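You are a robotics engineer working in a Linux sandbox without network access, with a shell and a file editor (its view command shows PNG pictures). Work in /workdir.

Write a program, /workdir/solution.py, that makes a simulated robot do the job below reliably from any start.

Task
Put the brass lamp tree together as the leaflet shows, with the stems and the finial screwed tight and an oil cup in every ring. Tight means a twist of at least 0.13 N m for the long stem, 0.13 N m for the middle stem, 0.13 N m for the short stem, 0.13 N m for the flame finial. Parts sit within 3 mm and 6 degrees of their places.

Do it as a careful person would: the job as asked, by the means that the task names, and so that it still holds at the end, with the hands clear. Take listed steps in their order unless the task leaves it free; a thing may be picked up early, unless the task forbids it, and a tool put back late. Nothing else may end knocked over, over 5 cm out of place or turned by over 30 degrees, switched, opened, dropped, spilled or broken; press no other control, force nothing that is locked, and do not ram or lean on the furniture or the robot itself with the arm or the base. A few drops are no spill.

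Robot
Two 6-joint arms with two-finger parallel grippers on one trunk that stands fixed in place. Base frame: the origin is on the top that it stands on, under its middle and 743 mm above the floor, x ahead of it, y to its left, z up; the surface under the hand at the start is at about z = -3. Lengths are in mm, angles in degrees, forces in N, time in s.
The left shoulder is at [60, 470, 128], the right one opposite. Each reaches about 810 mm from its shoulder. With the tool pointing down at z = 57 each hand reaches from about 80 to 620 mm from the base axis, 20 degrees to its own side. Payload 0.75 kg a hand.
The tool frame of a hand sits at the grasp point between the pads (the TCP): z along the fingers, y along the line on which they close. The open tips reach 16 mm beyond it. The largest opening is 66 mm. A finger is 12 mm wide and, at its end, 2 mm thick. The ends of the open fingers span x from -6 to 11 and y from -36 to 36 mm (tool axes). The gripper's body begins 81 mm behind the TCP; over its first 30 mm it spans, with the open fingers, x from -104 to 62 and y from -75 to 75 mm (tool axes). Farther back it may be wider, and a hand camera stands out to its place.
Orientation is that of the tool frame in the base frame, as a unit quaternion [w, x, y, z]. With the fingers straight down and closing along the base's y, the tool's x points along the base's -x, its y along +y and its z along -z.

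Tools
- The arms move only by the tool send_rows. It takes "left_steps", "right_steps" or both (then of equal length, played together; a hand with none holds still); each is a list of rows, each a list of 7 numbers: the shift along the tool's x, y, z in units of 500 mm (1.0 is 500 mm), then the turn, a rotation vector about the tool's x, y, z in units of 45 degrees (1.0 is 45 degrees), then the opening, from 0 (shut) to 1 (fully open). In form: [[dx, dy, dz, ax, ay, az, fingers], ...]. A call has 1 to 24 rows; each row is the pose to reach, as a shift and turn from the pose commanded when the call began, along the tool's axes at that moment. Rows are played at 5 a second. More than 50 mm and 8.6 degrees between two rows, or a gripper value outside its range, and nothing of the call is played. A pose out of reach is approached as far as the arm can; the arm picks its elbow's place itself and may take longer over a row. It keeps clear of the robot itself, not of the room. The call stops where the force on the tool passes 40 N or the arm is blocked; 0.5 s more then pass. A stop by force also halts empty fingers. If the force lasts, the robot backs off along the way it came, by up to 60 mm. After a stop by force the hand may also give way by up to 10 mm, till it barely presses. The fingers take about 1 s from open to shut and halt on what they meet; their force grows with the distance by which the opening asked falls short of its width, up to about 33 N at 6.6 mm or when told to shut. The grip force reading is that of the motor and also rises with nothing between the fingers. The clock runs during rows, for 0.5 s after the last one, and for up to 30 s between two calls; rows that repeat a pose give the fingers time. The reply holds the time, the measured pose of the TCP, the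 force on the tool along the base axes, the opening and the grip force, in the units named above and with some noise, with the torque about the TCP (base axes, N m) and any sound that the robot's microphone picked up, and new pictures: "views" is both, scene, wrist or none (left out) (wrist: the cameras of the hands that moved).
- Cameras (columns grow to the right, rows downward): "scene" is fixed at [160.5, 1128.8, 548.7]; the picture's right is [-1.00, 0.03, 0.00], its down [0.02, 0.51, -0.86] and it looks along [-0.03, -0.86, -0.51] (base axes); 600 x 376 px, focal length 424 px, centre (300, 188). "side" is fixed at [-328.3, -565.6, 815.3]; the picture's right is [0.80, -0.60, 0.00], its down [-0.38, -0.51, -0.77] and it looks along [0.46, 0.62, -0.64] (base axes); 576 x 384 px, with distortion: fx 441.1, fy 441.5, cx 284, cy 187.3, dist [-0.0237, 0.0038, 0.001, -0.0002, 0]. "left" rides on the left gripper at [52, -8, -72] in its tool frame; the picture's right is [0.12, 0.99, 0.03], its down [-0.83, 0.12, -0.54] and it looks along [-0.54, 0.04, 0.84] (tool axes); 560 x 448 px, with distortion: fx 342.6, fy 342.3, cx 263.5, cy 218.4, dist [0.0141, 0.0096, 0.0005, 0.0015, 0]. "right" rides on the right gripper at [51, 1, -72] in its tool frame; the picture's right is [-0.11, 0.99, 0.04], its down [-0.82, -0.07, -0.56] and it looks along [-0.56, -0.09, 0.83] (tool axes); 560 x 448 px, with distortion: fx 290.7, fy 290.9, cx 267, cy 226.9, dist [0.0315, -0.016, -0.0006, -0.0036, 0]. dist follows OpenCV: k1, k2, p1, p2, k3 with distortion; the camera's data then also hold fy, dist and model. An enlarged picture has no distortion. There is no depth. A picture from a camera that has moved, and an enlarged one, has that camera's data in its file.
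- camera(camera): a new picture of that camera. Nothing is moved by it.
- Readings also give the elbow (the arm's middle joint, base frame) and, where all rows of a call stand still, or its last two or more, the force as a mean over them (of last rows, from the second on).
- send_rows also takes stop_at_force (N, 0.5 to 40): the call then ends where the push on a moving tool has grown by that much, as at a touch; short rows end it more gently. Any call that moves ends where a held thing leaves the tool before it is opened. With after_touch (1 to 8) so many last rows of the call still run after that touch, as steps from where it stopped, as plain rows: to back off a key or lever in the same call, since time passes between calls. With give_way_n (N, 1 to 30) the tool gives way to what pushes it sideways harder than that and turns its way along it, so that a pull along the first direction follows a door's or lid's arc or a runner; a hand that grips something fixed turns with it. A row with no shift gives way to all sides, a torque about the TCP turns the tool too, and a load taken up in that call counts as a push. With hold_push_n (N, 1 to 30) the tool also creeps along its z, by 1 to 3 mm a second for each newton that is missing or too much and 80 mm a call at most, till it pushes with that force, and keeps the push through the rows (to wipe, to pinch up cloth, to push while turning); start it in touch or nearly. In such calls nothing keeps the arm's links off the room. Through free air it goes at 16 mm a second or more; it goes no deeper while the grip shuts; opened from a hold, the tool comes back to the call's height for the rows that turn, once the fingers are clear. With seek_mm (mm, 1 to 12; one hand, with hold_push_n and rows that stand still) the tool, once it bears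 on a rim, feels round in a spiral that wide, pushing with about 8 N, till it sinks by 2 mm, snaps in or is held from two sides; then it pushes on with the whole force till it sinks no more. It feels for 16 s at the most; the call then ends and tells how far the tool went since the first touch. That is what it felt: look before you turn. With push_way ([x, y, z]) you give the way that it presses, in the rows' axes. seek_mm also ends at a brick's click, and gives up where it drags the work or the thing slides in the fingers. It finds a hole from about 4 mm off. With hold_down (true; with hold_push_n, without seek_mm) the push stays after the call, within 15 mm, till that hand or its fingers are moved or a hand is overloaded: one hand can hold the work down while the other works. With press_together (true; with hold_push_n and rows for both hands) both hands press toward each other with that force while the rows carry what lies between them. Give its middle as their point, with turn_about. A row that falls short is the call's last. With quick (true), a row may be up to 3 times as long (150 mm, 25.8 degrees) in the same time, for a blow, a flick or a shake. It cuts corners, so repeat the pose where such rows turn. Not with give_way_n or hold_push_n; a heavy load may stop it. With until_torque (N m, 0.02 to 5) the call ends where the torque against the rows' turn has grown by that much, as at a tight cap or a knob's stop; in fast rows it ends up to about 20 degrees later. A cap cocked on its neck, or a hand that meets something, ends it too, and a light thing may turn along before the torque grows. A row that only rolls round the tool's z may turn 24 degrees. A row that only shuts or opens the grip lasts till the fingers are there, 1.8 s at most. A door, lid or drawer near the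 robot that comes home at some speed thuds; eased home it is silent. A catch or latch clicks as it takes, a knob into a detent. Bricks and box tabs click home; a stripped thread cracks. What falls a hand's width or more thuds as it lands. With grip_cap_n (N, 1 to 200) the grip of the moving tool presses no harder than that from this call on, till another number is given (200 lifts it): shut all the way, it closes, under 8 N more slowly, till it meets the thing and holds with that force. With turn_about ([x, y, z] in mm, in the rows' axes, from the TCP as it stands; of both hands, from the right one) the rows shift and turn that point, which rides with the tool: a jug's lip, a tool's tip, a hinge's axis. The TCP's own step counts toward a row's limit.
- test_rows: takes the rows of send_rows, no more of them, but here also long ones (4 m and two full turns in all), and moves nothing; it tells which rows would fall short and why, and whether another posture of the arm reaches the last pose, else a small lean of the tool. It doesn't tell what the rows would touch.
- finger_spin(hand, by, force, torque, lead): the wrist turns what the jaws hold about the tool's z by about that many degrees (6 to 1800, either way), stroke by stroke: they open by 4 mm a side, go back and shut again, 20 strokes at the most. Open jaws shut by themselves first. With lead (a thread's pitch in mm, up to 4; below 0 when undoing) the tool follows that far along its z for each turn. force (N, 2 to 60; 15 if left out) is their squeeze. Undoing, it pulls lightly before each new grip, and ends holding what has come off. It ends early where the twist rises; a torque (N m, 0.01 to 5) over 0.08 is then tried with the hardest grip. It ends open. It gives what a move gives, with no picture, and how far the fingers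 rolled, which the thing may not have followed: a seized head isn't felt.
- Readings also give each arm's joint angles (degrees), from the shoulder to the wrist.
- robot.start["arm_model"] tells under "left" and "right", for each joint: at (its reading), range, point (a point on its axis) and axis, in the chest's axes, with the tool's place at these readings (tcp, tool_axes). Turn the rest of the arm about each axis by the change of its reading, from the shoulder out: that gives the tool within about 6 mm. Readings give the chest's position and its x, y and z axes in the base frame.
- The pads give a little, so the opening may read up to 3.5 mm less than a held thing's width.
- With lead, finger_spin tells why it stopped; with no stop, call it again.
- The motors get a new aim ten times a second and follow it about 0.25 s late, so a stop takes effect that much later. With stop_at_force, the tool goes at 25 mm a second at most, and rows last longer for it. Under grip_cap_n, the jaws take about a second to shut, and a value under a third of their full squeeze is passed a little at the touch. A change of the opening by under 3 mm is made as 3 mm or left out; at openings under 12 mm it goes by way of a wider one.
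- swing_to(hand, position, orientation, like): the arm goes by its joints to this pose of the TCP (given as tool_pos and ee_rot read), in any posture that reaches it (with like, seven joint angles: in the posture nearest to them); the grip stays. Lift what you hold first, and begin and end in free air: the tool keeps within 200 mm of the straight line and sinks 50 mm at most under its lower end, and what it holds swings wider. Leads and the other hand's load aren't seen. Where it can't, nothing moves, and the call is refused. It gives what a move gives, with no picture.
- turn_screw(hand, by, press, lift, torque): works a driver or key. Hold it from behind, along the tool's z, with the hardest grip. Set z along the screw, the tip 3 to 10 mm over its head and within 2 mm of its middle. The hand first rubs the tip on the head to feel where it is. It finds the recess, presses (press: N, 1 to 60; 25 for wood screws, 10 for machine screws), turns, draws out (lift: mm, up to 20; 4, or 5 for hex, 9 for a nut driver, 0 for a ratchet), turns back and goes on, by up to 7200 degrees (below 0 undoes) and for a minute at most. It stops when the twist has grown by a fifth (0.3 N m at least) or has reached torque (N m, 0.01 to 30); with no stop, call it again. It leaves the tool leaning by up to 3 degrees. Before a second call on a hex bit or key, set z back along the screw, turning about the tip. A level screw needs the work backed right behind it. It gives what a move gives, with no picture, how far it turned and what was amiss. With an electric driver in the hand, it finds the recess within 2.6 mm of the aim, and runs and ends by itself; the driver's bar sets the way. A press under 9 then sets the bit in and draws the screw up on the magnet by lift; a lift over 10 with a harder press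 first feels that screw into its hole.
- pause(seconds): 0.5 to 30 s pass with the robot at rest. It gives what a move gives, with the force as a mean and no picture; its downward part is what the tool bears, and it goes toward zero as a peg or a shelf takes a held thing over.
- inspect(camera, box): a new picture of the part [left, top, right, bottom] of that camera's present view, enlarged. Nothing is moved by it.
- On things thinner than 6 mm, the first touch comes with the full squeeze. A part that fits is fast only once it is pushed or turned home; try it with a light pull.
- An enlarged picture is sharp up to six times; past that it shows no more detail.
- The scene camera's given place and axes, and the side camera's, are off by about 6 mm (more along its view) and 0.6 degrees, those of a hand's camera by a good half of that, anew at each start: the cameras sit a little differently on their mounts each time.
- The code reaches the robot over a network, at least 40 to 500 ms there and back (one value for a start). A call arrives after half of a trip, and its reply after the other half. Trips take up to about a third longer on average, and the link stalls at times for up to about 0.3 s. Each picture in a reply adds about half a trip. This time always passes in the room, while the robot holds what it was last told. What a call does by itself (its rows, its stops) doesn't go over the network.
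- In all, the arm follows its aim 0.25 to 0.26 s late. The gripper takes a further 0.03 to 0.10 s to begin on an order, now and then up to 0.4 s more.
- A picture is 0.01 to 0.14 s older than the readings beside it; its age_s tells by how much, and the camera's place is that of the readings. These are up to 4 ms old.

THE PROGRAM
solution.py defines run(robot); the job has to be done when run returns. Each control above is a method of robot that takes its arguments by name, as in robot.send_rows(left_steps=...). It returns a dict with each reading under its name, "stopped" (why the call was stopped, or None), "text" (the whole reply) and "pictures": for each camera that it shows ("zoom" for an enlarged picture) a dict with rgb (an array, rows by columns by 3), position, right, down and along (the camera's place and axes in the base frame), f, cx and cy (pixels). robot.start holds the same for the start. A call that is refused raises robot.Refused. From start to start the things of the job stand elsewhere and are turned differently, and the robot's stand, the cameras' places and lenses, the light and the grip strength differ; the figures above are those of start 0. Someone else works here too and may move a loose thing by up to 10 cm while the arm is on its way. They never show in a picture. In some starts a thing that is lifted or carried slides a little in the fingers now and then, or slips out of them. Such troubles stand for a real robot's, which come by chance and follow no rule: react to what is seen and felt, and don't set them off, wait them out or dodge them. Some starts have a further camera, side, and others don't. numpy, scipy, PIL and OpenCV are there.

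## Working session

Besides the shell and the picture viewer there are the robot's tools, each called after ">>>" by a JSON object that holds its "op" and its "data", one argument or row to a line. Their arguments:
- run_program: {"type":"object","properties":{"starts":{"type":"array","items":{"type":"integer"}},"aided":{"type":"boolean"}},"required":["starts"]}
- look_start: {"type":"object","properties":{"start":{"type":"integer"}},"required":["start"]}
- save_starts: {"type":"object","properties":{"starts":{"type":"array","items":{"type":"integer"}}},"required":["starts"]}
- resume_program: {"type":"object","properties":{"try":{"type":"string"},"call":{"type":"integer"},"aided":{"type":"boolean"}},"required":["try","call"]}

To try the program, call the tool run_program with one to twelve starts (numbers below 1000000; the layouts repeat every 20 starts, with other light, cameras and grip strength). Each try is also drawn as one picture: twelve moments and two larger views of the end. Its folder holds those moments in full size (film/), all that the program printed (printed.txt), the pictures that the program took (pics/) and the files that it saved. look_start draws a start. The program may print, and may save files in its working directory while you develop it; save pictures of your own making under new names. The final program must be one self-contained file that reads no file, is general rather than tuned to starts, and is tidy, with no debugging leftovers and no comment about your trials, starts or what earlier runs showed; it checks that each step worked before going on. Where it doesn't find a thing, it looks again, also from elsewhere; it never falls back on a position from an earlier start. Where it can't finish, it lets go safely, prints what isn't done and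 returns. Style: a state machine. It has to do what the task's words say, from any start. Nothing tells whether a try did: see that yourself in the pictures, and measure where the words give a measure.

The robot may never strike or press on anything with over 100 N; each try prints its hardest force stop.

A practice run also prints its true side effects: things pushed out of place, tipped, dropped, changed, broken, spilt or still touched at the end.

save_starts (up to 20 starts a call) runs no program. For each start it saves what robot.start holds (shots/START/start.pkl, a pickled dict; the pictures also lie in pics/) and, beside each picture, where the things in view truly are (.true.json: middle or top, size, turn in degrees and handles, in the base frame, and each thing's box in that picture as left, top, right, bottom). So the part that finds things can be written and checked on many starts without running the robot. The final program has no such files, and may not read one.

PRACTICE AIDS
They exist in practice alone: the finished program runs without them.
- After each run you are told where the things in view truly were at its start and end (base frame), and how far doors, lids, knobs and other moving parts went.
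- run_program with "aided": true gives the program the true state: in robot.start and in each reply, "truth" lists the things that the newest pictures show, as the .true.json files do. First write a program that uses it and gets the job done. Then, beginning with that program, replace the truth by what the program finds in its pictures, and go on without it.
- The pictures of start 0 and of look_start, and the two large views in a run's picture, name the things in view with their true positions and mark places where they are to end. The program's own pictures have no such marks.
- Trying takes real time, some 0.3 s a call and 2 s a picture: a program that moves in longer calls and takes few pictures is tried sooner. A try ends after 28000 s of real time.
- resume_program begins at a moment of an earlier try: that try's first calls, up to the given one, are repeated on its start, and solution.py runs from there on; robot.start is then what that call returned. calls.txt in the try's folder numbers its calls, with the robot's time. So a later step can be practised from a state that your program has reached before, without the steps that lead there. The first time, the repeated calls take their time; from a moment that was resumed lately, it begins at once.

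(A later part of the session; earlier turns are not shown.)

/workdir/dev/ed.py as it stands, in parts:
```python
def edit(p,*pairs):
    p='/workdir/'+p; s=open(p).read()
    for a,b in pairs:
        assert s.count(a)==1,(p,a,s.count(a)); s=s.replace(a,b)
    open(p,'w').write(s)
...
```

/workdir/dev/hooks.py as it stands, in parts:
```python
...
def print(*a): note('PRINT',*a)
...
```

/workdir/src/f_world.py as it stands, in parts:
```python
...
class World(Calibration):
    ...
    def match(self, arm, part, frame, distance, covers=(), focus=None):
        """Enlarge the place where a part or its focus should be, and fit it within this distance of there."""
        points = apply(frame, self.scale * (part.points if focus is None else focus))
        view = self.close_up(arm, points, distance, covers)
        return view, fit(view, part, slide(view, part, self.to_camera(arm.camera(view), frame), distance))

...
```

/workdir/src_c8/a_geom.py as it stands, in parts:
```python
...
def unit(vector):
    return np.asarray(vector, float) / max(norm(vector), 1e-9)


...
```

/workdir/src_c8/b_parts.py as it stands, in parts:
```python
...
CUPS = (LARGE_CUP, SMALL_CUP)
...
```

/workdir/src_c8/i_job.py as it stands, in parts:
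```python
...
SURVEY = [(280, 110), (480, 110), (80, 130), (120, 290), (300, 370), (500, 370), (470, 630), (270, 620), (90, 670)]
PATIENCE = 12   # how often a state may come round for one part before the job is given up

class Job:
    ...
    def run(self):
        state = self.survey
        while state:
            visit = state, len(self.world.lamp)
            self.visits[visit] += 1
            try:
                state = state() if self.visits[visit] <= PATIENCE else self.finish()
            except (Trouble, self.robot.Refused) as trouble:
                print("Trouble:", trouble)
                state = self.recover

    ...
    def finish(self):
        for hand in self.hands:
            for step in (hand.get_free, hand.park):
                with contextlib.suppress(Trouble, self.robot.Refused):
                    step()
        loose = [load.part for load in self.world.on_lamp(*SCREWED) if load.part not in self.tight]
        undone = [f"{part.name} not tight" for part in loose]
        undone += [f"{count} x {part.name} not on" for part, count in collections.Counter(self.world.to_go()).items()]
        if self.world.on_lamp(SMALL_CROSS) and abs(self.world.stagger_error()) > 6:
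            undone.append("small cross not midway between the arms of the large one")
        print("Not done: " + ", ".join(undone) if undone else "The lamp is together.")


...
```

```bash
cd /workdir && cat src/f_world.py
```

```text
# --------------------------------------------------------------------------------------
# What is known of the table: the parts on it, the lamp so far, and what else is in the way
# --------------------------------------------------------------------------------------

CELL = 20.0
GROUND = np.stack(np.meshgrid(np.arange(-240, 801, CELL), np.arange(-1000, 1001, CELL), indexing="ij"), axis=2)
LEVELS = np.arange(0.0, 241, 40)    # ground not seen to be bare may be taken up to the last of these
WALL = 900.0                        # and beside or behind the table, up to this
OWN_GROUND = 170                    # nothing but the robot and the parts stands nearer than this
GOOD = 0.62                         # least score of a match that is believed
DRAG = 1.5                          # degrees by which tightening a part above it turns the small cross


def posts(pieces):
    """Upright cylinders (x, y, radius, bottom, top) round these convex pieces."""
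    result = np.zeros((len(pieces), 5))
    for row, piece in zip(result, pieces):
        low, high = piece.min(axis=0), piece.max(axis=0)
        row[:2] = (low + high)[:2] / 2
        row[2:] = norm(piece[:, :2] - row[:2], axis=1).max(), low[2], high[2]
    return result


def clearance(balls, cylinders):
    """The least gap between any ball and any cylinder, up to 40 mm."""
    x, y, radius, bottom, top = cylinders.T
    low, high = (balls[:, :3] - balls[:, 3:]).min(axis=0) - 40, (balls[:, :3] + balls[:, 3:]).max(axis=0) + 40
    near = (x + radius > low[0]) & (x - radius < high[0]) & (y + radius > low[1]) & (y - radius < high[1])
    x, y, radius, bottom, top = cylinders[near & (top > low[2])].T
    beside = np.hypot(balls[:, :1] - x, balls[:, 1:2] - y) - radius
    above = np.maximum(balls[:, 2:3] - top, bottom - balls[:, 2:3])
    gaps = np.where((beside > 0) & (above > 0), np.hypot(beside, above), np.maximum(beside, above))
    return float((gaps - balls[:, 3:]).min(initial=40))


def on_level(view, camera, pixels, height):
    """Where the rays of these pixels meet a level plane."""
    rays = view.rays(pixels) @ camera[:3, :3].T
    return camera[:3, 3] + rays * (height - camera[2, 3]) / np.minimum(rays[:, 2:], -0.05)


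def pixels_of(mask, stride=1):
    return np.argwhere(mask[::stride, ::stride])[:, ::-1] * stride


def best_of(scored, count):
    return sorted(scored, key=lambda entry: -entry[0])[:count]


class World(Calibration):
    def __init__(self, robot):
        self.arms = [Arm(robot, "left"), Arm(robot, "right")]
        super().__init__(self.arms)
        self.things = []
        self.lamp = []      # Loads: the parts that are in place, with their frames in the room
        self.doubts = []    # places of brass that has not been recognised
        self.site = None    # where the lamp is to stand
        self.overviews = []
        self.heights = np.full(GROUND.shape[:2], LEVELS[-1])

    def nearest_arm(self, point):
        return min(self.arms, key=lambda arm: norm(arm.shoulder[:2] - point[:2]))

    def pieces_of(self, loads):
        return [piece for part, frame in loads for piece in placed(frame, part.pieces, self.scale)]

    def known(self, but=None):
        """All the parts whose place is known."""
        return self.lamp + [Load(thing.part, self.frame_of(thing)) for thing in self.things if thing is not but]

    def drawn(self, view, camera, loads, margin=0):
        """Mask of the pixels that these parts cover."""
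        return view.paint(placed(inverse(camera), self.pieces_of(loads)), int(margin))

    def load_balls(self, load):
        if load is None:
            return np.zeros((0, 4))
        points = load.part.points * self.scale
        points = points[np.unique(np.rint(points / 14), axis=0, return_index=True)[1]]
        return np.column_stack([apply(load.frame, points), np.full(len(points), 2.0)])

    def table_top(self):
        """The cells within the outline of the table as far as it has been seen."""
        top, bare = np.zeros(self.heights.shape, np.uint8), pixels_of(self.heights == 0)
        return cv2.fillConvexPoly(top, cv2.convexHull(np.int32(bare)), 1) if len(bare) else top

    def on_table(self, point):
        return norm(GROUND[self.table_top() > 0] - point[:2], axis=1).min() < CELL

    def elbow_room(self):
        """The cells that the arms may be over: before the robot, over the table and just beside it."""
        before = (GROUND[..., 0] < 630) & (np.abs(GROUND[..., 1]) < 650) & (GROUND[..., 0] > GROUND[0, 0, 0])
        return before | (cv2.dilate(self.table_top(), np.ones((1, 11), np.uint8)) > 0)

    def obstacles(self, arm, but=None):
        """Cylinders round everything that this arm must not touch."""
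        heights = self.heights * (GROUND[..., 0] > OWN_GROUND)
        heights[~self.elbow_room()] = WALL
        steps = heights > cv2.erode(heights, np.ones((3, 3)))
        ground = [(x, y, CELL / 2, -50, top) for (x, y), top in zip(GROUND[steps], heights[steps])]
        robot = [(0, 0, 47, -50, 55), (0, 0, 38, -50, 110), (-15, 0, 30, -50, 900), (0, 0, 2000, -50, self.table)]
        for each in self.arms:
            robot += [(*each.shoulder[:2], 76, -50, 160), (*each.shoulder[:2], 117, -50, 82)]
            robot += [(x, y, 45, -50, 8) for x, y, _ in circle(95, centre=each.shoulder, count=8)[1::2]]
            if arm and each is not arm:
                robot += [(x, y, r + 10, z - r, z + r)
                          for x, y, z, r in each.balls(each.q, each.width, self.load_balls(each.load))]
        return np.vstack([np.reshape(ground + robot, (-1, 5)), posts(self.pieces_of(self.known(but)))])

    def future_lamp(self, until=FINIAL):
        """Cylinders round the room that the lamp will take when it is this part's turn."""
        cylinders, height = [np.zeros((0, 5))], self.table
        for part in (part for part in KIT[:KIT.index(until)] if part not in CUPS):
            cylinders.append([(*self.site, (part.radius + 9) * self.scale, height - 3, height + 30)] if part.rings
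                             else posts(self.pieces_of([(part, pose([*self.site, height]))])))
            height += part.seat * self.scale
        return np.vstack(cylinders)

    def to_go(self):
        """The parts that are not on the lamp yet, in the leaflet's order."""
        return [part for part in KIT for _ in range(part.count - len(self.on_lamp(part)))]

    def on_lamp(self, *parts):
        return [load for load in self.lamp if load.part in parts]

    def take_off(self, load):
        self.lamp = [other for other in self.lamp if other is not load]

    def top(self):
        """The last part on the lamp's axis."""
        return [load for load in self.lamp if load.part not in CUPS][-1]

    def carrier(self, part):
        """What this part is to sit on."""
        return self.on_lamp(KIT[KIT.index(part) - 1])[0] if part in CUPS else self.top()

    def depth(self, part):
        """How far over its seat this part meets its ring or its stud."""
        if part in CUPS:
            return part.seat * self.scale
        tip = max(frame[2, 3] + each.height * self.scale for each, frame in self.lamp if each not in CUPS)
        return tip - self.top().frame[2, 3] - self.top().part.seat * self.scale

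    def lamp_is_gone(self):
        """The trouble to raise then. A bare foot is looked for again like any loose part."""
        if len(self.lamp) == 1:
            self.doubts.append(self.lamp.pop().frame[:3, 3])
        return Trouble("the lamp is not where it was")

    def shift_lamp(self, shift):
        self.site = self.site + shift[:2]
        for load in self.lamp:
            load.frame[:3, 3] += shift

    def tier(self, cross, angle=0.0):
        """A cross and its cups as they would be, turned about the lamp's axis."""
        turn = pose([*self.site, 0], rz(angle)) @ pose([*-self.site, 0])
        return [Load(part, turn @ frame) for part, frame in self.on_lamp(cross, TIERS[cross])]

    def turn_tier(self, cross, angle):
        for load, goal in zip(self.on_lamp(cross, TIERS[cross]), self.tier(cross, angle)):
            load.frame[:] = goal.frame

    def stagger_error(self):
        """The turn of the small cross that would bring its arms midway between those of the large one."""
        large, small = (heading(load.frame[:3, 0]) for load in self.on_lamp(*TIERS))
        return wrap(large + 45 - small, 90)

    def rough_heading(self, view, camera, cross):
        """The turn of a tier that explains the most of the brass in the view."""
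        below = self.drawn(view, camera, self.on_lamp(*KIT[:KIT.index(cross)]))
        votes = (view.brass * 1 - view.bare) * ~(view.hidden | below)
        return max(range(-45, 45, 3), key=lambda angle: votes[self.drawn(view, camera, self.tier(cross, angle))].sum())

    def seats(self, part):
        """The frames in which this part may go on the lamp."""
        carrier, frame = self.carrier(part)
        face = frame[:3, 3] + carrier.seat * self.scale * UP
        if part is SMALL_CROSS:
            large = self.on_lamp(LARGE_CROSS)[0].frame
            return spun(pose(face, rz(heading(large[:3, 0]) + 45 + 2 * DRAG)), 90)
        if part not in CUPS:
            return spun(pose(face), 20)
        filled = [load.frame[:3, 3] - face for load in self.on_lamp(part)]
        rings = [frame[:3, :3] @ ring * self.scale for ring in carrier.rings]
        rings = [ring for ring in rings if all(norm(ring - cup) > 30 for cup in filled)]
        if len(filled) == 1:    # the loose cross stays level with its cups opposite each other
            rings = [min(rings, key=lambda ring: ring @ filled[0])]
        return [each for ring in rings for each in spun(pose(face + ring - part.seat * self.scale * UP), 20)]

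    def clash(self, one, other):
        """Whether two things on the table would take the same room."""
        middles = [apply(self.frame_of(thing), thing.part.middle * self.scale)[:2] for thing in (one, other)]
        return one.perch is None and other.perch is None and norm(np.subtract(*middles)) < 18

    def missing(self):
        """The parts whose place is not known. Of too many alike, the worst matches were something else."""
        wanted, kept = self.to_go(), []
        for thing in sorted(self.things, key=lambda thing: -thing.score):
            if thing.score > 0 and thing.part in wanted and not any(self.clash(thing, other) for other in kept):
                wanted.remove(thing.part)
                kept.append(thing)
        self.things = kept
        return wanted

    def map_ground(self):
        self.heights[:] = LEVELS[-1]
        for arm, view in self.overviews:
            self.carve(view, arm.camera(view))

    def carve(self, view, camera):
        """Whatever shows against the bare table, or lies under a known part, is free."""
        bare = ~grown(~view.bare & ~self.drawn(view, camera, self.known(), 7), 1)
        for level in LEVELS:
            points = apply(inverse(camera), np.insert(GROUND.reshape(-1, 2), 2, self.table + level, axis=1))
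            pixels = view.project(points)
            free = view.shows(pixels) & (points[:, 2] > 50) & (norm(points, axis=1) < 2 * camera[2, 3])
            free[free] = bare[tuple(np.rint(pixels[free, ::-1]).astype(int).T)]
            self.heights[free.reshape(self.heights.shape) & (self.heights > level)] = level

    def guesses(self, view, camera, mask, part, tilt):
        """How a part that rests like this might make a patch of brass: likeness, thing, frame and resting frame."""
        pixels = pixels_of(mask, 3)
        middle = apply(self.frame_of(Thing(part, tilt, [0, 0, 0])), part.middle)
        ground = on_level(view, camera, pixels, middle[2])
        spot, order = ground.mean(axis=0), 4 if part.rings else 2
        axis = np.angle((((ground - spot) @ [1, 1j, 0]) ** order).sum(), deg=True) / order
        for yaw in axis + np.arange(0, 360, 360 if tilt % 180 == 0 else 30 if part in CUPS else 180):
            thing = Thing(part, tilt, [*(spot - rz(yaw) @ middle)[:2], yaw])
            frame = self.to_camera(camera, self.frame_of(thing))
            drawn = pixels_of(view.paint(placed(frame, part.pieces)) & ~view.hidden, 3)
            if 0.6 < len(drawn) / len(pixels) < 1.7:
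                seen, meant = (unit(view.rays(each.mean(axis=0))[0]) for each in (pixels, drawn))
                distance = norm(spot - camera[:3, 3]) / self.scale
                moved = shifted(frame, distance * (seen * np.sqrt(len(drawn) / len(pixels)) - meant))
                yield likeness(view, mask, part, moved, frame), thing, moved, frame

    def identify(self, view, camera, mask):
        """The part that explains a patch of brass best: score, thing and match."""
        guesses = [guess for part in dict.fromkeys(self.to_go()) for tilt in part.tilts
                   for guess in best_of(self.guesses(view, camera, mask, part, tilt), 2)]
        results = [(0.0, None, None)]
        for (_, thing, moved, frame), reaches in itertools.product(best_of(guesses, 9), (NEAR, FAR)):
            match = fit(view, thing.part, moved, reaches, (20, 20, 20, 5, 5, 5))
            results.append((match.quality * likeness(view, mask, thing.part, match.frame, frame), thing, match))
        return best_of(results, 1)[0]

    def enter(self, arm, view, thing, match):
        """Note a part that has been recognised, as a new one or as one seen before.

        Until the arms have seen the same part, they may disagree widely about where things are."""
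        apart = 110 if self.site is None and thing.part.count == 1 else 30
        for known in self.things:
            if known.part is thing.part and norm((known.place - thing.place)[:2]) < apart:
                if known.perch is not None:
                    known.score = 0.0
                elif known.tilt == thing.tilt:
                    turn = 90 * round((known.place[2] - thing.place[2]) / 90) if thing.part.rings else 0
                    known.score = max(known.score, thing.score) + thing.score / 10
                    thing, match = known, match._replace(frame=match.frame @ pose(rotation=rz(turn)))
                    break
        else:
            self.things.append(thing)
        self.add(arm, view.q, thing, match)
        self.adjust()

    def scan(self, arm, repeats=0, thorough=False):
        """Look closely at every patch of brass in view that is not known, and at so many that are."""
        view = arm.picture()
        for thing in self.things:
            drawn = self.drawn(view, arm.camera(view), [(thing.part, self.frame_of(thing))])
            if self.site is not None and (drawn & view.bare).sum() > 0.8 * drawn.sum() > 100:
                thing.score = 0.0
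        view.hidden |= self.drawn(view, arm.camera(view), self.lamp, 2)
        for mask in view.blobs(120):
            camera, pixels = arm.camera(view), pixels_of(mask)
            strange = pixels_of(mask & view.brass & ~self.drawn(view, camera, self.known(), 4))
            known = len(strange) < min(0.2 * len(pixels), 400)
            spot = on_level(view, camera, (pixels if known else strange).mean(axis=0), self.table + 12)[0]
            size = np.sqrt(len(pixels)) * apply(inverse(camera), spot)[2] / view.focal[0]
            round_it = grown(mask, 8) & ~grown(mask, 3) & ~view.hidden
            if not 15 < size < 175 or (view.bare & round_it).sum() < (0.25 if thorough else 0.5) * round_it.sum():
                continue
            whole = view.shows(pixels_of(grown(mask, 1) & ~mask)).mean() > (0.55 if self.lamp else 0.92)
            if whole and (repeats > 0 or not known) and angle_between(camera[:3, 3] - spot, UP) < 48:
                repeats -= known
                known |= self.examine(arm, view, pixels)
            if thorough and not known and angle_between(camera[:3, 3] - spot, UP) < 48 and self.on_table(spot):
                known = any(self.hunt(arm, part, spot) for part in dict.fromkeys(self.missing()))
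            if not known:
                self.doubts.append(spot)
        self.overviews.append((arm, view))
        if sum(sighting.linkage is arm for sighting in self.sightings) > 1:
            self.carve(view, arm.camera(view))

    def examine(self, arm, view, pixels):
        """Enlarge a patch of brass and note what it is; tells whether it was recognised."""
        box = np.concatenate([pixels.min(axis=0) - 8, pixels.max(axis=0) + 9]).clip(0, np.tile(view.size, 2))
        close = arm.picture(box)
        close.hidden |= self.drawn(close, arm.camera(close), self.lamp, close.focal[0] / 120)
        columns, rows = np.rint(close.project(100 * view.rays(pixels))).clip(0, close.size - 1).astype(int).T
        found = [self.recognise(arm, close, patch) or sum(self.recognise(arm, close, half, False)
                                                          for half in halves(patch)) == 2
                 for patch in close.blobs(500) if patch[rows, columns].mean() > 0.15]
        return bool(found) and all(found)

    def recognise(self, arm, view, patch, whole=True):
        """Half a patch has to match better, and as something more telling than the disc of an upright stem."""
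        score, thing, match = self.identify(view, arm.camera(view), patch)
        if score < GOOD or not whole and (score < GOOD + 0.1 or thing.part in SCREWED and not thing.tilt):
            return False
        thing.score = score
        self.enter(arm, view, thing, match)
        return True

    def close_up(self, arm, points, distance, covers):
        """An enlarged view of these points and of this distance round them, the covering parts masked."""
        points = apply(inverse(arm.here() @ arm.eye()), points)
        pixels, size = arm.lens.project(points), arm.lens.size
        margin = 3 + distance * arm.lens.focal[0] / max(points[:, 2].max(), 50)
        view = arm.picture([*(pixels.min(axis=0) - margin).clip(0, size - 24),
                            *(pixels.max(axis=0) + margin).clip(24, size)])
        view.hidden |= self.drawn(view, arm.camera(view), covers, view.focal[0] / 150)
        return view

    def match(self, arm, part, frame, distance, covers=(), focus=None):
        """Enlarge the place where a part or its focus should be, and fit it within this distance of there."""
        points = apply(frame, self.scale * (part.points if focus is None else focus))
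        view = self.close_up(arm, points, distance, covers)
        return view, fit(view, part, slide(view, part, self.to_camera(arm.camera(view), frame), distance))

    def hunt(self, arm, part, point):
        """Where brass lies on brass, try every way that a part may lie near a point, by its edges alone."""
        covers = [load for load in self.lamp if load.part is part or load.frame[2, 3] > point[2] - 5]
        covers += self.known()[len(self.lamp):]
        view = self.close_up(arm, [point], 35 + norm(part.points - part.middle, axis=1).max(), covers)
        camera, results = arm.camera(view), []
        for tilt in (*part.tilts, 72, 140) if len(part.tilts) > 1 else (0, 22):
            yaws = range(0, 360, 360 if tilt % 180 == 0 else 45 if tilt < 45 else 15)
            for yaw, spin in itertools.product(yaws, range(0, 90, 15 if part.rings else 90)):
                frame = pose(point, rz(yaw) @ ry(tilt) @ rz(spin)) @ pose(-self.scale * part.middle)
                frame = slide(view, part, self.to_camera(camera, frame), 35)
                match = fit(view, part, frame, FAR, (10, 10, 20, 10, 10, 10))
                whole = view.paint(placed(match.frame, part.pieces))
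                shown = (whole & ~view.hidden & ~view.bare).sum() / (whole.sum() + 1)
                results.append((match.quality * np.sqrt(shown), match.frame))
        score, frame = best_of(results, 1)[0]
        if score > GOOD:
            self.things.append(thing_at(part, camera @ stretched(frame, self.scale), perched=True))
            self.things[-1].score = score / 2
        return score > GOOD

    def fused(self, arm, view, part, expected, match, spread):
        """The frame in the room that agrees best with a match and with what was expected."""
        camera = arm.camera(view)
        guess = self.to_camera(camera, expected)
        axes = np.kron(np.eye(2), camera[:3, :3])
        prior = axes.T @ np.diag(1 / np.square(spread, dtype=float)) @ axes
        information = trust(match)
        change = np.linalg.solve(information + prior, information @ mismatch(part, guess, match.frame))
        return camera @ stretched(nudged(guess, change), self.scale)


def likeness(view, mask, part, frame, resting):
    """How well a part in this frame covers the mask, at about the size it has on the table."""
    drawn = view.paint(placed(frame, part.pieces)) & ~view.hidden
    size = np.log(norm(frame[:3, 3]) / norm(resting[:3, 3]))
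    return (drawn & mask).sum() / (drawn | mask).sum() * np.exp(-(size / 0.22) ** 2)
```

```bash
cd /workdir && cat src/h_hand.py
```

```text
# --------------------------------------------------------------------------------------
# What a hand does with the parts; each skill raises Trouble where it does not work out
# --------------------------------------------------------------------------------------

SEEN = 0.5      # least quality of a match close to where the part is expected
HOVER = 42      # how high over its seat a part is brought
# Where to try a hole, in mm from where it was seen, along the tool's axes.
TRIES = [(0, 0), (0, 0), (2, 0), (-2, 0), (0, 2), (0, -2), (0, 0)]
# N m beyond the wrist's friction. The middle stem gets the most, so that it stays put under the parts above.
TORQUES = {LONG_STEM: 0.25, MIDDLE_STEM: 0.33, SHORT_STEM: 0.23, FINIAL: 0.23}


class Hand:
    def __init__(self, world, arm):
        self.world, self.arm = world, arm
        self.idle_twists = [0.14] * 3   # what the wrist reads while a part turns freely

    # Getting about and looking

    def travel(self, tool):
        self.arm.follow(Planner(self.world, self.arm).route(self.arm.reach(tool)))

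    def park(self):
        rest = pose([230, 1.1 * self.arm.shoulder[1], 290], DOWN)
        if norm((self.arm.here() - rest)[:3, 3]) > 30:
            self.travel(rest)

    def sight(self, thing, least):
        """A view and a match of a loose part, which somebody may move at any time."""
        load = Load(thing.part, self.world.frame_of(thing))
        view, match = self.world.match(self.arm, *load, 14, self.covers(load))
        if match.quality < least:
            self.world.things.remove(thing)
            raise Trouble(f"the {thing.part.name} is not where it was")
        return view, match

    def measure(self, thing):
        """The frame of a loose part, from a close look."""
        world, arm = self.world, self.arm
        view, match = self.sight(thing, GOOD)
        if thing.perch is not None:
            return world.fused(arm, view, thing.part, thing.perch, match, [10] * 6)
        world.add(arm, view.q, thing, match)
        world.adjust()
        return world.fused(arm, view, thing.part, world.frame_of(thing), match, (10, 10, .7, .2, .2, 20))

    def by_its_hole(self, part, frame, covers=()):
        """The frame of a wide part, made good by a close look at its middle."""
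        if part.radius > 25 and part is not FOOT:
            view, match = self.world.match(self.arm, part, frame, 5, covers, circle(15, part.seat))
            if match.quality > SEEN:
                return self.world.fused(self.arm, view, part, frame, match, (3, 3, .2, .2, .2, .2))
        return frame

    def covers(self, load):
        """The parts that may hide this one."""
        held = [Load(arm.load.part, arm.here() @ arm.load.frame) for arm in self.world.arms if arm.load]
        return held + [other for other in self.world.known() if other.frame[2, 3] > load.frame[2, 3] + 1]

    def see_on_lamp(self, load, distance, spread=(50, 50, 1, .2, .2, 10)):
        """The frame of a part of the lamp as it shows now, or None."""
        view, match = self.world.match(self.arm, *load, distance, self.covers(load))
        return self.world.fused(self.arm, view, *load, match, spread) if match.quality > SEEN else None

    def locate(self, carrier):
        """Correct the lamp's place by the part that is to carry the next one.

        A loose cross may hang to one side, so how much higher it shows is given back, not applied."""
        world, held = self.world, self.arm.load and self.arm.load.part
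        vague = held in SCREWED and carrier.part is not CROWN     # too little of it shows to tell its height
        frame = self.see_on_lamp(carrier, 8, (15, 15, 0.3 if vague else 3, .2, .2, 10))
        if frame is None:
            raise world.lamp_is_gone()
        if held and held not in CUPS:
            frame = self.by_its_hole(carrier.part, frame, self.covers(carrier))
        shift = (frame - carrier.frame)[:3, 3]
        hang = shift[2] if carrier.part.rings else 0.0
        world.shift_lamp(shift - hang * UP)
        if carrier.part.rings:
            world.turn_tier(carrier.part, heading(frame[:3, 0]) - heading(carrier.frame[:3, 0]))
        return hang

    def look_under_dish(self):
        """The dish hides the foot from the hand that holds it, so the other hand sees if the foot is there."""
        world, foot = self.world, self.world.top()
        helper = Hand(world, next(arm for arm in world.arms if arm is not self.arm))
        side = heading(helper.arm.shoulder[:2] - world.site)
        tool = Planner(world, helper.arm).viewpoint(apply(foot.frame, FOOT.middle), 280, side, 45).frame
        if tool is not None:
            helper.travel(tool)
            frame = helper.see_on_lamp(foot, 110)
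            helper.park()
            if frame is not None and norm((frame - foot.frame)[:2, 3]) > 14:
                raise world.lamp_is_gone()

    def find_lamp(self):
        """Correct the lamp's place and the turn of its crosses from a view of the whole."""
        world, view = self.world, self.arm.picture()
        for load, distance in ((world.top(), 12), (world.lamp[0], 110)):
            frame = self.see_on_lamp(load, distance)
            if frame is not None:
                world.shift_lamp((frame - load.frame)[:3, 3] * [1, 1, 0])
                break
        for cross in world.on_lamp(*TIERS):
            world.turn_tier(cross.part, world.rough_heading(view, self.arm.camera(view), cross.part))

    def see_cups(self, cross):
        """Turn a cross exactly as its cups show it; tells for each cup whether it shows in its ring."""
        cups = self.world.on_lamp(TIERS[cross])
        frames = [self.see_on_lamp(cup, 8, (50, 50, 2, .2, .2, 10)) for cup in cups]
        places = [[cup.frame[:2, 3], frame[:2, 3]] for cup, frame in zip(cups, frames) if frame is not None]
        if len(places) > 1:
            before, seen = ((places - np.mean(places, axis=0)) @ [1, 1j]).T
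            self.world.turn_tier(cross, np.angle(seen @ before.conj(), deg=True))
        return [frame is not None for frame in frames]

    def check_load(self):
        """See how the part lies in the fingers, where it may slide at any time."""
        world, arm, part = self.world, self.arm, self.arm.load.part
        frame = arm.here() @ arm.load.frame
        view, match = world.match(arm, part, frame, 7)
        for pivot in (0, -12, 12, -24, 24, -36, 36):
            if match.quality < GOOD:
                guess = arm.here() @ pose(PAD, ry(pivot)) @ pose(-PAD) @ arm.load.frame
                other = fit(view, part, world.to_camera(arm.camera(view), guess), FAR, [5] * 6)
                match = max(match, other, key=lambda each: each.quality)
        if match.quality < SEEN:
            raise Trouble(f"the {part.name} has slipped")
        frame = self.by_its_hole(part, world.fused(arm, view, part, frame, match, [5] * 6))
        arm.load = Load(part, inverse(arm.tool(view.q)) @ frame)

    # Taking and putting down

    def holding(self, frame, rise=0.0):
        """The tool pose that holds the part so far above this frame."""
        return shifted(frame @ inverse(self.arm.load.frame), rise * UP)

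    def height_over(self, frame):
        return (self.arm.here() @ self.arm.load.frame - frame)[2, 3]

    def clasp(self, move):
        """Shut the fingers on the thing; gives its frame."""
        world, arm, part = self.world, self.arm, move.thing.part
        width, arm.opening = move.grip.width * world.scale, OPEN
        self.travel(world.frame_of(move.thing) @ move.grasp @ BACK_OFF)
        frame = self.measure(move.thing)
        tool = frame @ move.grasp
        near = tool @ pose([0, 0, -16])
        arm.opening = min(width + (8 if part is CROWN else 16), OPEN)
        arm.line(near, 8)
        arm.settle(near, PAD, 1.2, 3)
        self.sight(move.thing, SEEN / 2)
        arm.line(tool, 5)
        arm.settle(tool, PAD, 1.2 if move.grip.lean else 0.6)
        arm.grip(0)
        world.things.remove(move.thing)
        if not -6 < arm.width - width < 3:
            raise Trouble(f"the fingers missed the {part.name}")
        return frame

    def pick(self, move):
        arm, frame = self.arm, self.clasp(move)
        arm.load = Load(move.thing.part, inverse(arm.here()) @ frame)
        arm.line(self.holding(frame, 45), 12)
        self.check_load()

    def withdraw(self):
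        """Let go and back off."""
        arm, tool = self.arm, self.arm.here()
        arm.grip(arm.width + (8 if arm.load and arm.load.part is CROWN else 16))
        arm.load = None
        arm.line(tool @ BACK_OFF, 12)
        arm.grip(OPEN)

    def set_down(self, frame):
        """Where the part cannot be made out in the fingers, it is put down as it was last seen."""
        arm = self.arm
        self.travel(self.holding(frame, 40))
        with contextlib.suppress(Trouble):
            self.check_load()
        arm.line(self.holding(frame, 7))
        arm.line(self.holding(frame, -2), 3, pressing=True)
        thing = thing_at(arm.load.part, arm.here() @ arm.load.frame)
        self.world.things.append(thing)
        self.withdraw()
        self.measure(thing)

    def get_free(self):
        """Put down or let go of whatever the hand still holds."""
        world, arm = self.world, self.arm
        if arm.load:
            arm.grip(0)
        if arm.load and arm.width > 4:
            if norm(arm.here()[:2, 3] - world.site) < 120 or arm.here()[2, 3] < 60:
                arm.line(shifted(arm.here(), 45 * UP), 8)
            self.set_down(Errand(world, thing_at(arm.load.part, arm.here() @ arm.load.frame)).resting_place(arm))
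        elif arm.opening < OPEN:
            self.withdraw()

    def drag(self, move):
        """The foot is too heavy to lift: slide it by its stud."""
        arm, frame = self.arm, self.clasp(move)
        in_hand = inverse(arm.here()) @ frame
        way = (move.target - frame)[:3, 3] * [1, 1, 0]
        arm.line(shifted(arm.here(), way + 10 * unit(way) + 5 * UP), 4, pressing=True)
        arm.line(arm.here(), 4)
        self.world.things.append(thing_at(FOOT, arm.here() @ in_hand))
        self.withdraw()

    def swing_tier(self, move):
        """Turn a loose cross by one of its cups."""
        arm, frame = self.arm, self.clasp(move)
        goal = move.target @ inverse(move.thing.perch) @ arm.here()
        arm.line(goal, 3)
        arm.settle(goal, PAD, 0.6, 3)
        self.withdraw()

    # Putting parts on the lamp

    def line_up(self, target, rise, miss):
        """Look at the part and at the lamp, and hold the one just over its seat on the other."""
        world, arm, part = self.world, self.arm, self.arm.load.part
        if part is DISH:
            self.travel(self.holding(target, rise + 18))
            self.check_load()
        else:
            self.travel(Planner(world, arm).past_load(self.holding(target, HOVER), apply(target, circle(18))))
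            self.check_load()
            hang = self.locate(world.carrier(part))
            target = min(world.seats(part), key=lambda seat: norm((seat - target) * [20, 20, 20, 1]))
            target = shifted(target, hang * (part in CUPS) * UP)
            arm.line(self.holding(target, HOVER - 5))
        over = self.holding(target, rise) @ pose([*miss, 0])
        if part in SCREWED and slant(over) < 176:
            raise Trouble(f"the {part.name} sits askew in the fingers")
        arm.line(over, 8)
        arm.settle(over, arm.load.frame[:3, 3])
        return target

    def sink(self, target, depth):
        """Lower a part that slips into its place; tells whether it gets there."""
        arm = self.arm
        arm.press(arm.load.frame[:3, 3], self.height_over(target) - depth + 11)
        if self.height_over(target) > depth - 4.5:
            return False
        if depth > 11:
            arm.line(self.holding(target, -3), 5, pressing=True)
        return self.height_over(target) < 6

    def put_on(self, target):
        """Set the part over its stud or into its ring, feeling for the hole if it does not go in at once."""
        arm, part = self.arm, self.arm.load.part
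        depth, fit_in = self.world.depth(part), self.catch_thread if part in SCREWED else self.sink
        for miss in TRIES:
            target = self.line_up(target, depth + 4, miss)
            seated = fit_in(target, depth)
            if part is DISH:
                self.look_under_dish()
            if seated:
                self.world.lamp.append(Load(part, target.copy()))
                return
            arm.line(shifted(arm.here(), (depth + 16 - self.height_over(target)) * UP), 8)
        raise Trouble(f"the {part.name} does not go into its place")

    # Screwing

    def sweep(self):
        """How far the wrist may roll either way before the camera's bracket nears the forearm."""
        return 135 if self.arm.q[4] > 100 else 160

    def catch_thread(self, target, depth):
        """Press the part on and give it its first turn; tells whether it then holds against a light pull."""
        arm = self.arm
        arm.press(arm.load.frame[:3, 3], self.height_over(target) - depth + 8)
        arm.roll(self.sweep() - arm.q[5], 14)
        low = arm.here()
        arm.line(shifted(low, 8 * UP), 3, pressing=True)
        high = arm.here()
        arm.line(low, 3, pressing=True)
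        return (high - low)[2, 3] < 4.5 or (high - arm.here())[2, 3] < 1.5    # the pads may slide up the part

    def regrip(self, angle):
        """Open, roll the wrist to this angle and take the top part anew; gives its height over its seat."""
        world, arm = self.world, self.arm
        part, seat = world.top()
        arm.load = None
        arm.grip(max(SCREWED[part].width, 25) + 14)
        arm.roll(angle - arm.q[5], 22)
        frame = self.see_on_lamp(world.top(), 9, (8, 8, 8, .2, .2, 10))
        if frame is None:
            raise Trouble(f"the {part.name} is not on its stud")
        turn = arm.here()[:3, :3]
        middle = apply(frame, SCREWED[part].height * world.scale * UP)
        tool = pose(middle, turn_onto(turn[:, 2], -UP) @ turn) @ pose(-ON_AXIS)
        arm.aim = arm.q
        arm.line(tool, 4)
        arm.settle(tool, ON_AXIS, 0.8, 2)
        arm.grip(0)
        return frame[2, 3] - seat[2, 3]

    def twist(self):
        """One stroke, step by step; gives the torques felt if the top part comes to resist enough."""
        arm, part = self.arm, self.world.top().part
        turned, felt, strain = 0, [], 0.0
        while turned < 2 * self.sweep() - 8:
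            step = 8 if felt and felt[-1] < 0.05 else 3
            arm.roll(step, step)
            if arm.width < 12:
                raise Trouble(f"the fingers slipped off the {part.name}")
            turned += step
            felt.append(arm.twist - np.median(self.idle_twists))
            strain = max(0.0, strain + felt[-1] - 0.13)     # it builds up where the pads or the foot slide round
            if felt[-1] > TORQUES[part] or strain > 0.45:
                return felt
            if felt[-1] < 0.07:
                self.idle_twists.append(arm.twist)
        return []

    def run_down(self, quick_strokes):
        """Turn the top part down its thread until it bears on its seat."""
        for stroke in range(14):
            if self.regrip(-self.sweep()) > 2.9 and stroke < quick_strokes:
                self.arm.roll(2 * self.sweep(), 14)
            elif self.twist():
                return
        raise Trouble(f"the {self.world.top().part.name} does not run down")

    def tighten(self):
        """The parts below settle under the first twists, so repeat them until the top part stays put."""
        part, firm = self.world.top().part, 0
        for _ in range(12):
            self.regrip(-self.sweep())
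            felt = self.twist()
            firm = firm + 1 if felt and np.median(felt) > 0.145 else 0
            if firm > (part is LONG_STEM):
                return
        raise Trouble(f"the {part.name} does not get tight")

    def loosen(self):
        self.regrip(60)
        self.arm.roll(-120, 14)
        self.withdraw()
```

```bash
cd /workdir && cat src/a_geom.py src/b_parts.py
```

```text
import collections
import contextlib
import copy
import itertools

import cv2
import numpy as np
from scipy.sparse.csgraph import dijkstra
from scipy.spatial.transform import Rotation

# --------------------------------------------------------------------------------------
# Geometry: poses are 4 x 4 matrices, lengths in mm, angles in degrees
# --------------------------------------------------------------------------------------

UP = np.array([0.0, 0.0, 1.0])
norm = np.linalg.norm


def rot(vector):
    """Rotation matrix of a rotation vector."""
    return cv2.Rodrigues(np.radians(np.asarray(vector, float)))[0]


def rotvec(matrix):
    return Rotation.from_matrix(matrix[:3, :3]).as_rotvec(degrees=True)


def rx(angle):
    return rot([angle, 0, 0])


def ry(angle):
    return rot([0, angle, 0])


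def rz(angle):
    return rot([0, 0, angle])


def pose(position=(0, 0, 0), rotation=None):
    result = np.eye(4)
    result[:3, 3] = position
    if rotation is not None:
        result[:3, :3] = rotation
    return result


def inverse(frame):
    return pose(-frame[:3, :3].T @ frame[:3, 3], frame[:3, :3].T)


def apply(frame, points):
    return np.asarray(points, float) @ frame[:3, :3].T + frame[:3, 3]


def shifted(frame, shift):
    return pose(frame[:3, 3] + shift, frame[:3, :3])


def unit(vector):
    return np.asarray(vector, float) / max(norm(vector), 1e-9)


def wrap(angle, period=360.0):
    return (angle + period / 2) % period - period / 2


def heading(vector):
    return float(np.degrees(np.arctan2(vector[1], vector[0])))


def direction(angle):
    return rz(angle)[:, 0]


def angle_between(a, b):
    return float(np.degrees(np.arccos(np.clip(unit(a) @ unit(b), -1, 1))))


def slant(frame):
    """How far a frame's z is from straight up."""
    return angle_between(frame[:3, 2], UP)


def turn_onto(a, b):
    """The shortest rotation that takes direction a to direction b."""
    return rot(unit(np.cross(a, b)) * angle_between(a, b))


def circle(radius, z=0.0, centre=(0.0, 0.0), count=48):
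    angles = np.linspace(0, 2 * np.pi, count, endpoint=False)
    return np.column_stack([centre[0] + radius * np.cos(angles),
                            centre[1] + radius * np.sin(angles), np.full(count, float(z))])


def nudged(frame, change):
    """The frame shifted by change[:3] and turned about its own origin by change[3:]."""
    return pose(frame[:3, 3] + change[:3], rot(change[3:]) @ frame[:3, :3])


def spun(frame, step):
    """The frame at every step of a turn about its z."""
    return [frame @ pose(rotation=rz(angle)) for angle in range(0, 360, step)]


def stretched(frame, factor):
    return pose(frame[:3, 3] * factor, frame[:3, :3])


def placed(frame, pieces, scale=1.0):
    return [apply(frame, piece * scale) for piece in pieces]


# --------------------------------------------------------------------------------------
# The parts of the kit at their nominal size; each stands on z = 0 of its own frame
# --------------------------------------------------------------------------------------


def turned(profile, centre=(0.0, 0.0)):
    """Convex slices of the round body with this (radius, height) profile."""
    return [np.vstack([circle(*low, centre), circle(*high, centre)])
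            for low, high in zip(profile, profile[1:]) if high[1] > low[1]]


class Part:
    """Convex pieces give the outline; rims are the sharp circles that show from above or from below."""

    def __init__(self, name, pieces, rims, seat, count=1, tilts=(0,), rings=(), lower_rims=()):
        self.name, self.pieces, self.rims, self.lower_rims = name, pieces, rims, lower_rims
        self.seat = seat        # height of the face that carries the next part
        self.count = count
        self.tilts = tilts      # how it can rest on the table
        self.rings = rings      # middles of the rings of a cross
        self.points = np.vstack(pieces)
        self.height = self.points[:, 2].max()
        self.radius = norm(self.points[:, :2], axis=1).max()
        self.middle = UP * (14 if count > 1 else seat / 2)


def round_part(name, profile, rims, seat, **more):
    return Part(name, turned(profile), [circle(*rim) for rim in rims], seat, **more)


def cross_part(name, reach, ring, bore, hub=14.42, height=10.5):
    rings = [direction(90 * k) * reach for k in range(4)]
    pieces = turned([(hub, 0), (hub, height)])
    rims = [circle(hub, height), circle(4.5, height)]
    bar = np.array([(x, side * y, z) for x in (hub - 2, reach - ring + 2) for side in (-1, 1)
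                    for y, z in ((2.4, 0.2), (3.8, 1.6), (3.8, 9), (2.4, 10.4))])
    for k, middle in enumerate(rings):
        pieces += turned([(ring, 0), (ring, height)], middle) + [bar @ rz(90 * k).T]
        rims += [circle(ring, height, middle), circle(bore, height, middle)]
    return Part(name, pieces, rims, height, rings=rings)


def cup_part(name, spigot, shoulder, radius, waist, height):
    profile = [(spigot, 0), (spigot, 7.2), (shoulder, 7.2), (radius, waist), (radius, height)]
    return round_part(name, profile, [(radius, height), (radius - 1.54, height)], 7.2, count=4,
                      tilts=(0, heading([radius - spigot, waist]), 180),
                      lower_rims=[circle(spigot), circle(shoulder, 7.2)])


def studded_part(name, profile, top, rims=(), **more):
    seat = profile[-1][1]
    stud = [(4.1, seat), (4.1, top - 1.3), (2.8, top)]
    return round_part(name, profile + stud, [profile[-1], *rims], seat, **more)


FOOT = studded_part("foot", [(69.7, 0), (69.7, 6.8), (58, 9), (35, 20), (19.9, 32), (19.9, 35.3)], 75.6,
                    [(69.7, 6.8)])
DISH = round_part("drip dish", [(45.8, 0), (58.45, 14.6)],
                  [(58.45, 14.6), (57.05, 14.6), (11.45, 14.7), (4.55, 14.7)], 14.8)
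COLLAR = round_part("collar", [(11.5, 0), (17.6, 3.4), (18.6, 7.6), (17.6, 11.4), (11.2, 14.8)],
                    [(4.55, 14.8)], 14.8)
CROWN = round_part("crown dish", [(16.2, 0), (28.85, 10.1)],
                   [(28.85, 10.1), (27.35, 10.1), (11.3, 10.2), (4.55, 10.2)], 10.4)
LARGE_CROSS = cross_part("large cross", 84.3, 14.45, 10.83)
SMALL_CROSS = cross_part("small cross", 52.9, 12.37, 8.73)
LARGE_CUP = cup_part("large cup", 10.45, 14.6, 22.23, 15.4, 25)
SMALL_CUP = cup_part("small cup", 8.4, 12.5, 17.93, 15.2, 25.1)
LONG_STEM = studded_part("long stem", [(15.8, 0), (15.8, 9.6), (11.7, 14.8), (16.7, 34.1), (10.65, 59),
                                       (14.65, 63.5), (14.65, 67.5)], 89, tilts=(93.7, 0))
MIDDLE_STEM = studded_part("middle stem", [(14.7, 0), (14.7, 9.6), (10.6, 14.7), (15.4, 28.6), (9.55, 46.4),
                                           (13.6, 50.8), (13.6, 54.8)], 76.3, tilts=(94.7, 0))
SHORT_STEM = studded_part("short stem", [(13.75, 0), (13.75, 9.6), (9.7, 14.5), (13.3, 20.9), (13.35, 23.8),
                                         (8.8, 31.8), (12.55, 35.9), (12.55, 40)], 61.6, tilts=(96.8, 0))
FINIAL = round_part("finial", [(10.55, 0), (10.55, 9.5), (7.45, 14.7), (12.3, 23), (12.2, 26.1), (4.5, 40.5),
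                               (1, 49.5)], [], 49.5, tilts=(85.6, 0, 115))
# The parts in the order in which the leaflet puts them together.
KIT = [FOOT, DISH, COLLAR, LONG_STEM, LARGE_CROSS, LARGE_CUP, MIDDLE_STEM, SMALL_CROSS, SMALL_CUP,
       SHORT_STEM, CROWN, FINIAL]
CUPS = (LARGE_CUP, SMALL_CUP)
TIERS = {LARGE_CROSS: LARGE_CUP, SMALL_CROSS: SMALL_CUP}

PAD = np.array([3.5, 0.0, 11.0])     # the middle of the pads in the tool's frame
ON_AXIS = PAD * UP

# Where the pads take each part: the height on it, its width there, and how far the tool may lean.
Grip = collections.namedtuple("Grip", "height width lean pad", defaults=[PAD])
GRIPS = {FOOT: Grip(44, 8, 10), DISH: Grip(9.5, 23, 40), COLLAR: Grip(7.6, 35.5, 50), CROWN: Grip(8.5, 22.6, 30),
         LARGE_CROSS: Grip(6.5, 29, 20), SMALL_CROSS: Grip(6.5, 29, 20),
         LARGE_CUP: Grip(20, 44.5, 50), SMALL_CUP: Grip(20, 36, 50),
         LONG_STEM: Grip(34, 33.4, 50), MIDDLE_STEM: Grip(28.6, 31, 50), SHORT_STEM: Grip(22.5, 27, 50),
         FINIAL: Grip(23.7, 25, 50)}
# The same for screwing, with the part on the axis of the wrist.
SCREWED = {LONG_STEM: Grip(61, 29.3, 0, ON_AXIS), MIDDLE_STEM: Grip(48, 27.2, 0, ON_AXIS),
           SHORT_STEM: Grip(34, 25, 0, ON_AXIS), FINIAL: Grip(9.5, 22, 0, ON_AXIS)}


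def fingers(opening):
    """The two fingers as convex pieces in the tool's frame."""
    sections = ((15.8, (-1.4, 8.5), (-0.2, 1.5)), (-45, (-23, 21.2), (5.8, 27)))
    corners = np.array([(x, opening / 2 + y, z) for z, xs, ys in sections for x in xs for y in ys])
    return [corners * [1, side, 1] for side in (-1, 1)]


def hand_balls(opening, camera):
    """Balls (x, y, z, radius) that fill the hand, in the tool's frame."""
    finger = [(3.5, 1, 9, 4), (2, 3, 0, 7), (1, 6, -11, 9), (-7, 10, -25, 11), (8, 10, -25, 11),
              (-13, 15, -45, 14), (12, 15, -45, 14), (-16, 14, -68, 17), (18, 14, -68, 17)]
    body = [(0, y, -90, 22) for y in (-60, -30, 0, 30, 60)] + [
        (*camera, 19), (30, 0, -92, 18), (0, 0, -125, 40), (0, 0, -160, 38), (0, 0, -200, 44),
        (-50, 0, -131, 22), (-80, 0, -123, 31), (-100, 0, -119, 31)]
    return np.array([(x, side * (y + opening / 2), z, r) for x, y, z, r in finger for side in (-1, 1)] + body)
```

```bash
cd /workdir && cp -r src src_c9 && cat > dev/zz.py <<'EOF'
from ed import edit
edit('../src/f_world.py',
("""                shown = (whole & ~view.hidden & ~view.bare).sum() / (whole.sum() + 1)
                results.append((match.quality * np.sqrt(shown), match.frame))
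""",
"""                shown = (whole & ~view.hidden & ~view.bare).sum() / (whole.sum() + 1)
                edge_on = part in CUPS and abs(unit(match.frame[:3, 3]) @ match.frame[:3, 2]) < 0.2
                results.append((0.0 if edge_on else match.quality * np.sqrt(shown), match.frame))
"""),
('''        """Where brass lies on brass, try every way that a part may lie near a point, by its edges alone."""
''',
'''        """Where brass lies on brass, try every way that a part may lie near a point, by its edges alone.

        Rims that are seen edge-on would match any straight line, so they do not count."""
'''))
edit('../src/i_job.py',
("PATIENCE = 12 ", "PATIENCE = 15 "),
("""            except (Trouble, self.robot.Refused) as trouble:
                print("Trouble:", trouble)
""",
"""            except Exception as trouble:    # whatever went wrong, the hand has to be got free
                print(f"{type(trouble).__name__}: {trouble}")
"""),
("contextlib.suppress(Trouble, self.robot.Refused)", "contextlib.suppress(Exception)"))
edit('../src/a_geom.py',
("import collections\n",
'''"""Puts the brass lamp tree together.

The hand cameras find the parts by fitting their outlines, and the same sightings calibrate the arms.
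The job is a state machine (see Job):

    survey -> search -> choose_site (-> clear_way -> drag) -> choose -> finish
    choose -> pick -> put_down -> choose              a part is stood up, moved aside or passed on
    choose -> pick -> put_on (-> tighten) -> check    the leaflet's next step
    check -> choose, or inspect (-> stagger, loosen) -> search -> choose
    any state -> recover -> inspect or search         a step has not worked out
"""
import collections
'''))
EOF
cd dev && python3 zz.py && cd .. && cat dev/e17.py && cat dev/hooks.py | head -150 && cat dev.txt; cat sum.sh
```

```text
Traceback (most recent call last):
  File "/workdir/dev/zz.py", line 2, in <module>
    edit('../src/f_world.py',
    ~~~~^^^^^^^^^^^^^^^^^^^^^
  File "/workdir/dev/ed.py", line 2, in edit
    p='/workdir/'+p; s=open(p).read()
                       ~~~~^^^
FileNotFoundError: [Errno 2] No such file or directory: '/workdir/../src/f_world.py'
cat: sum.sh: No such file or directory
```

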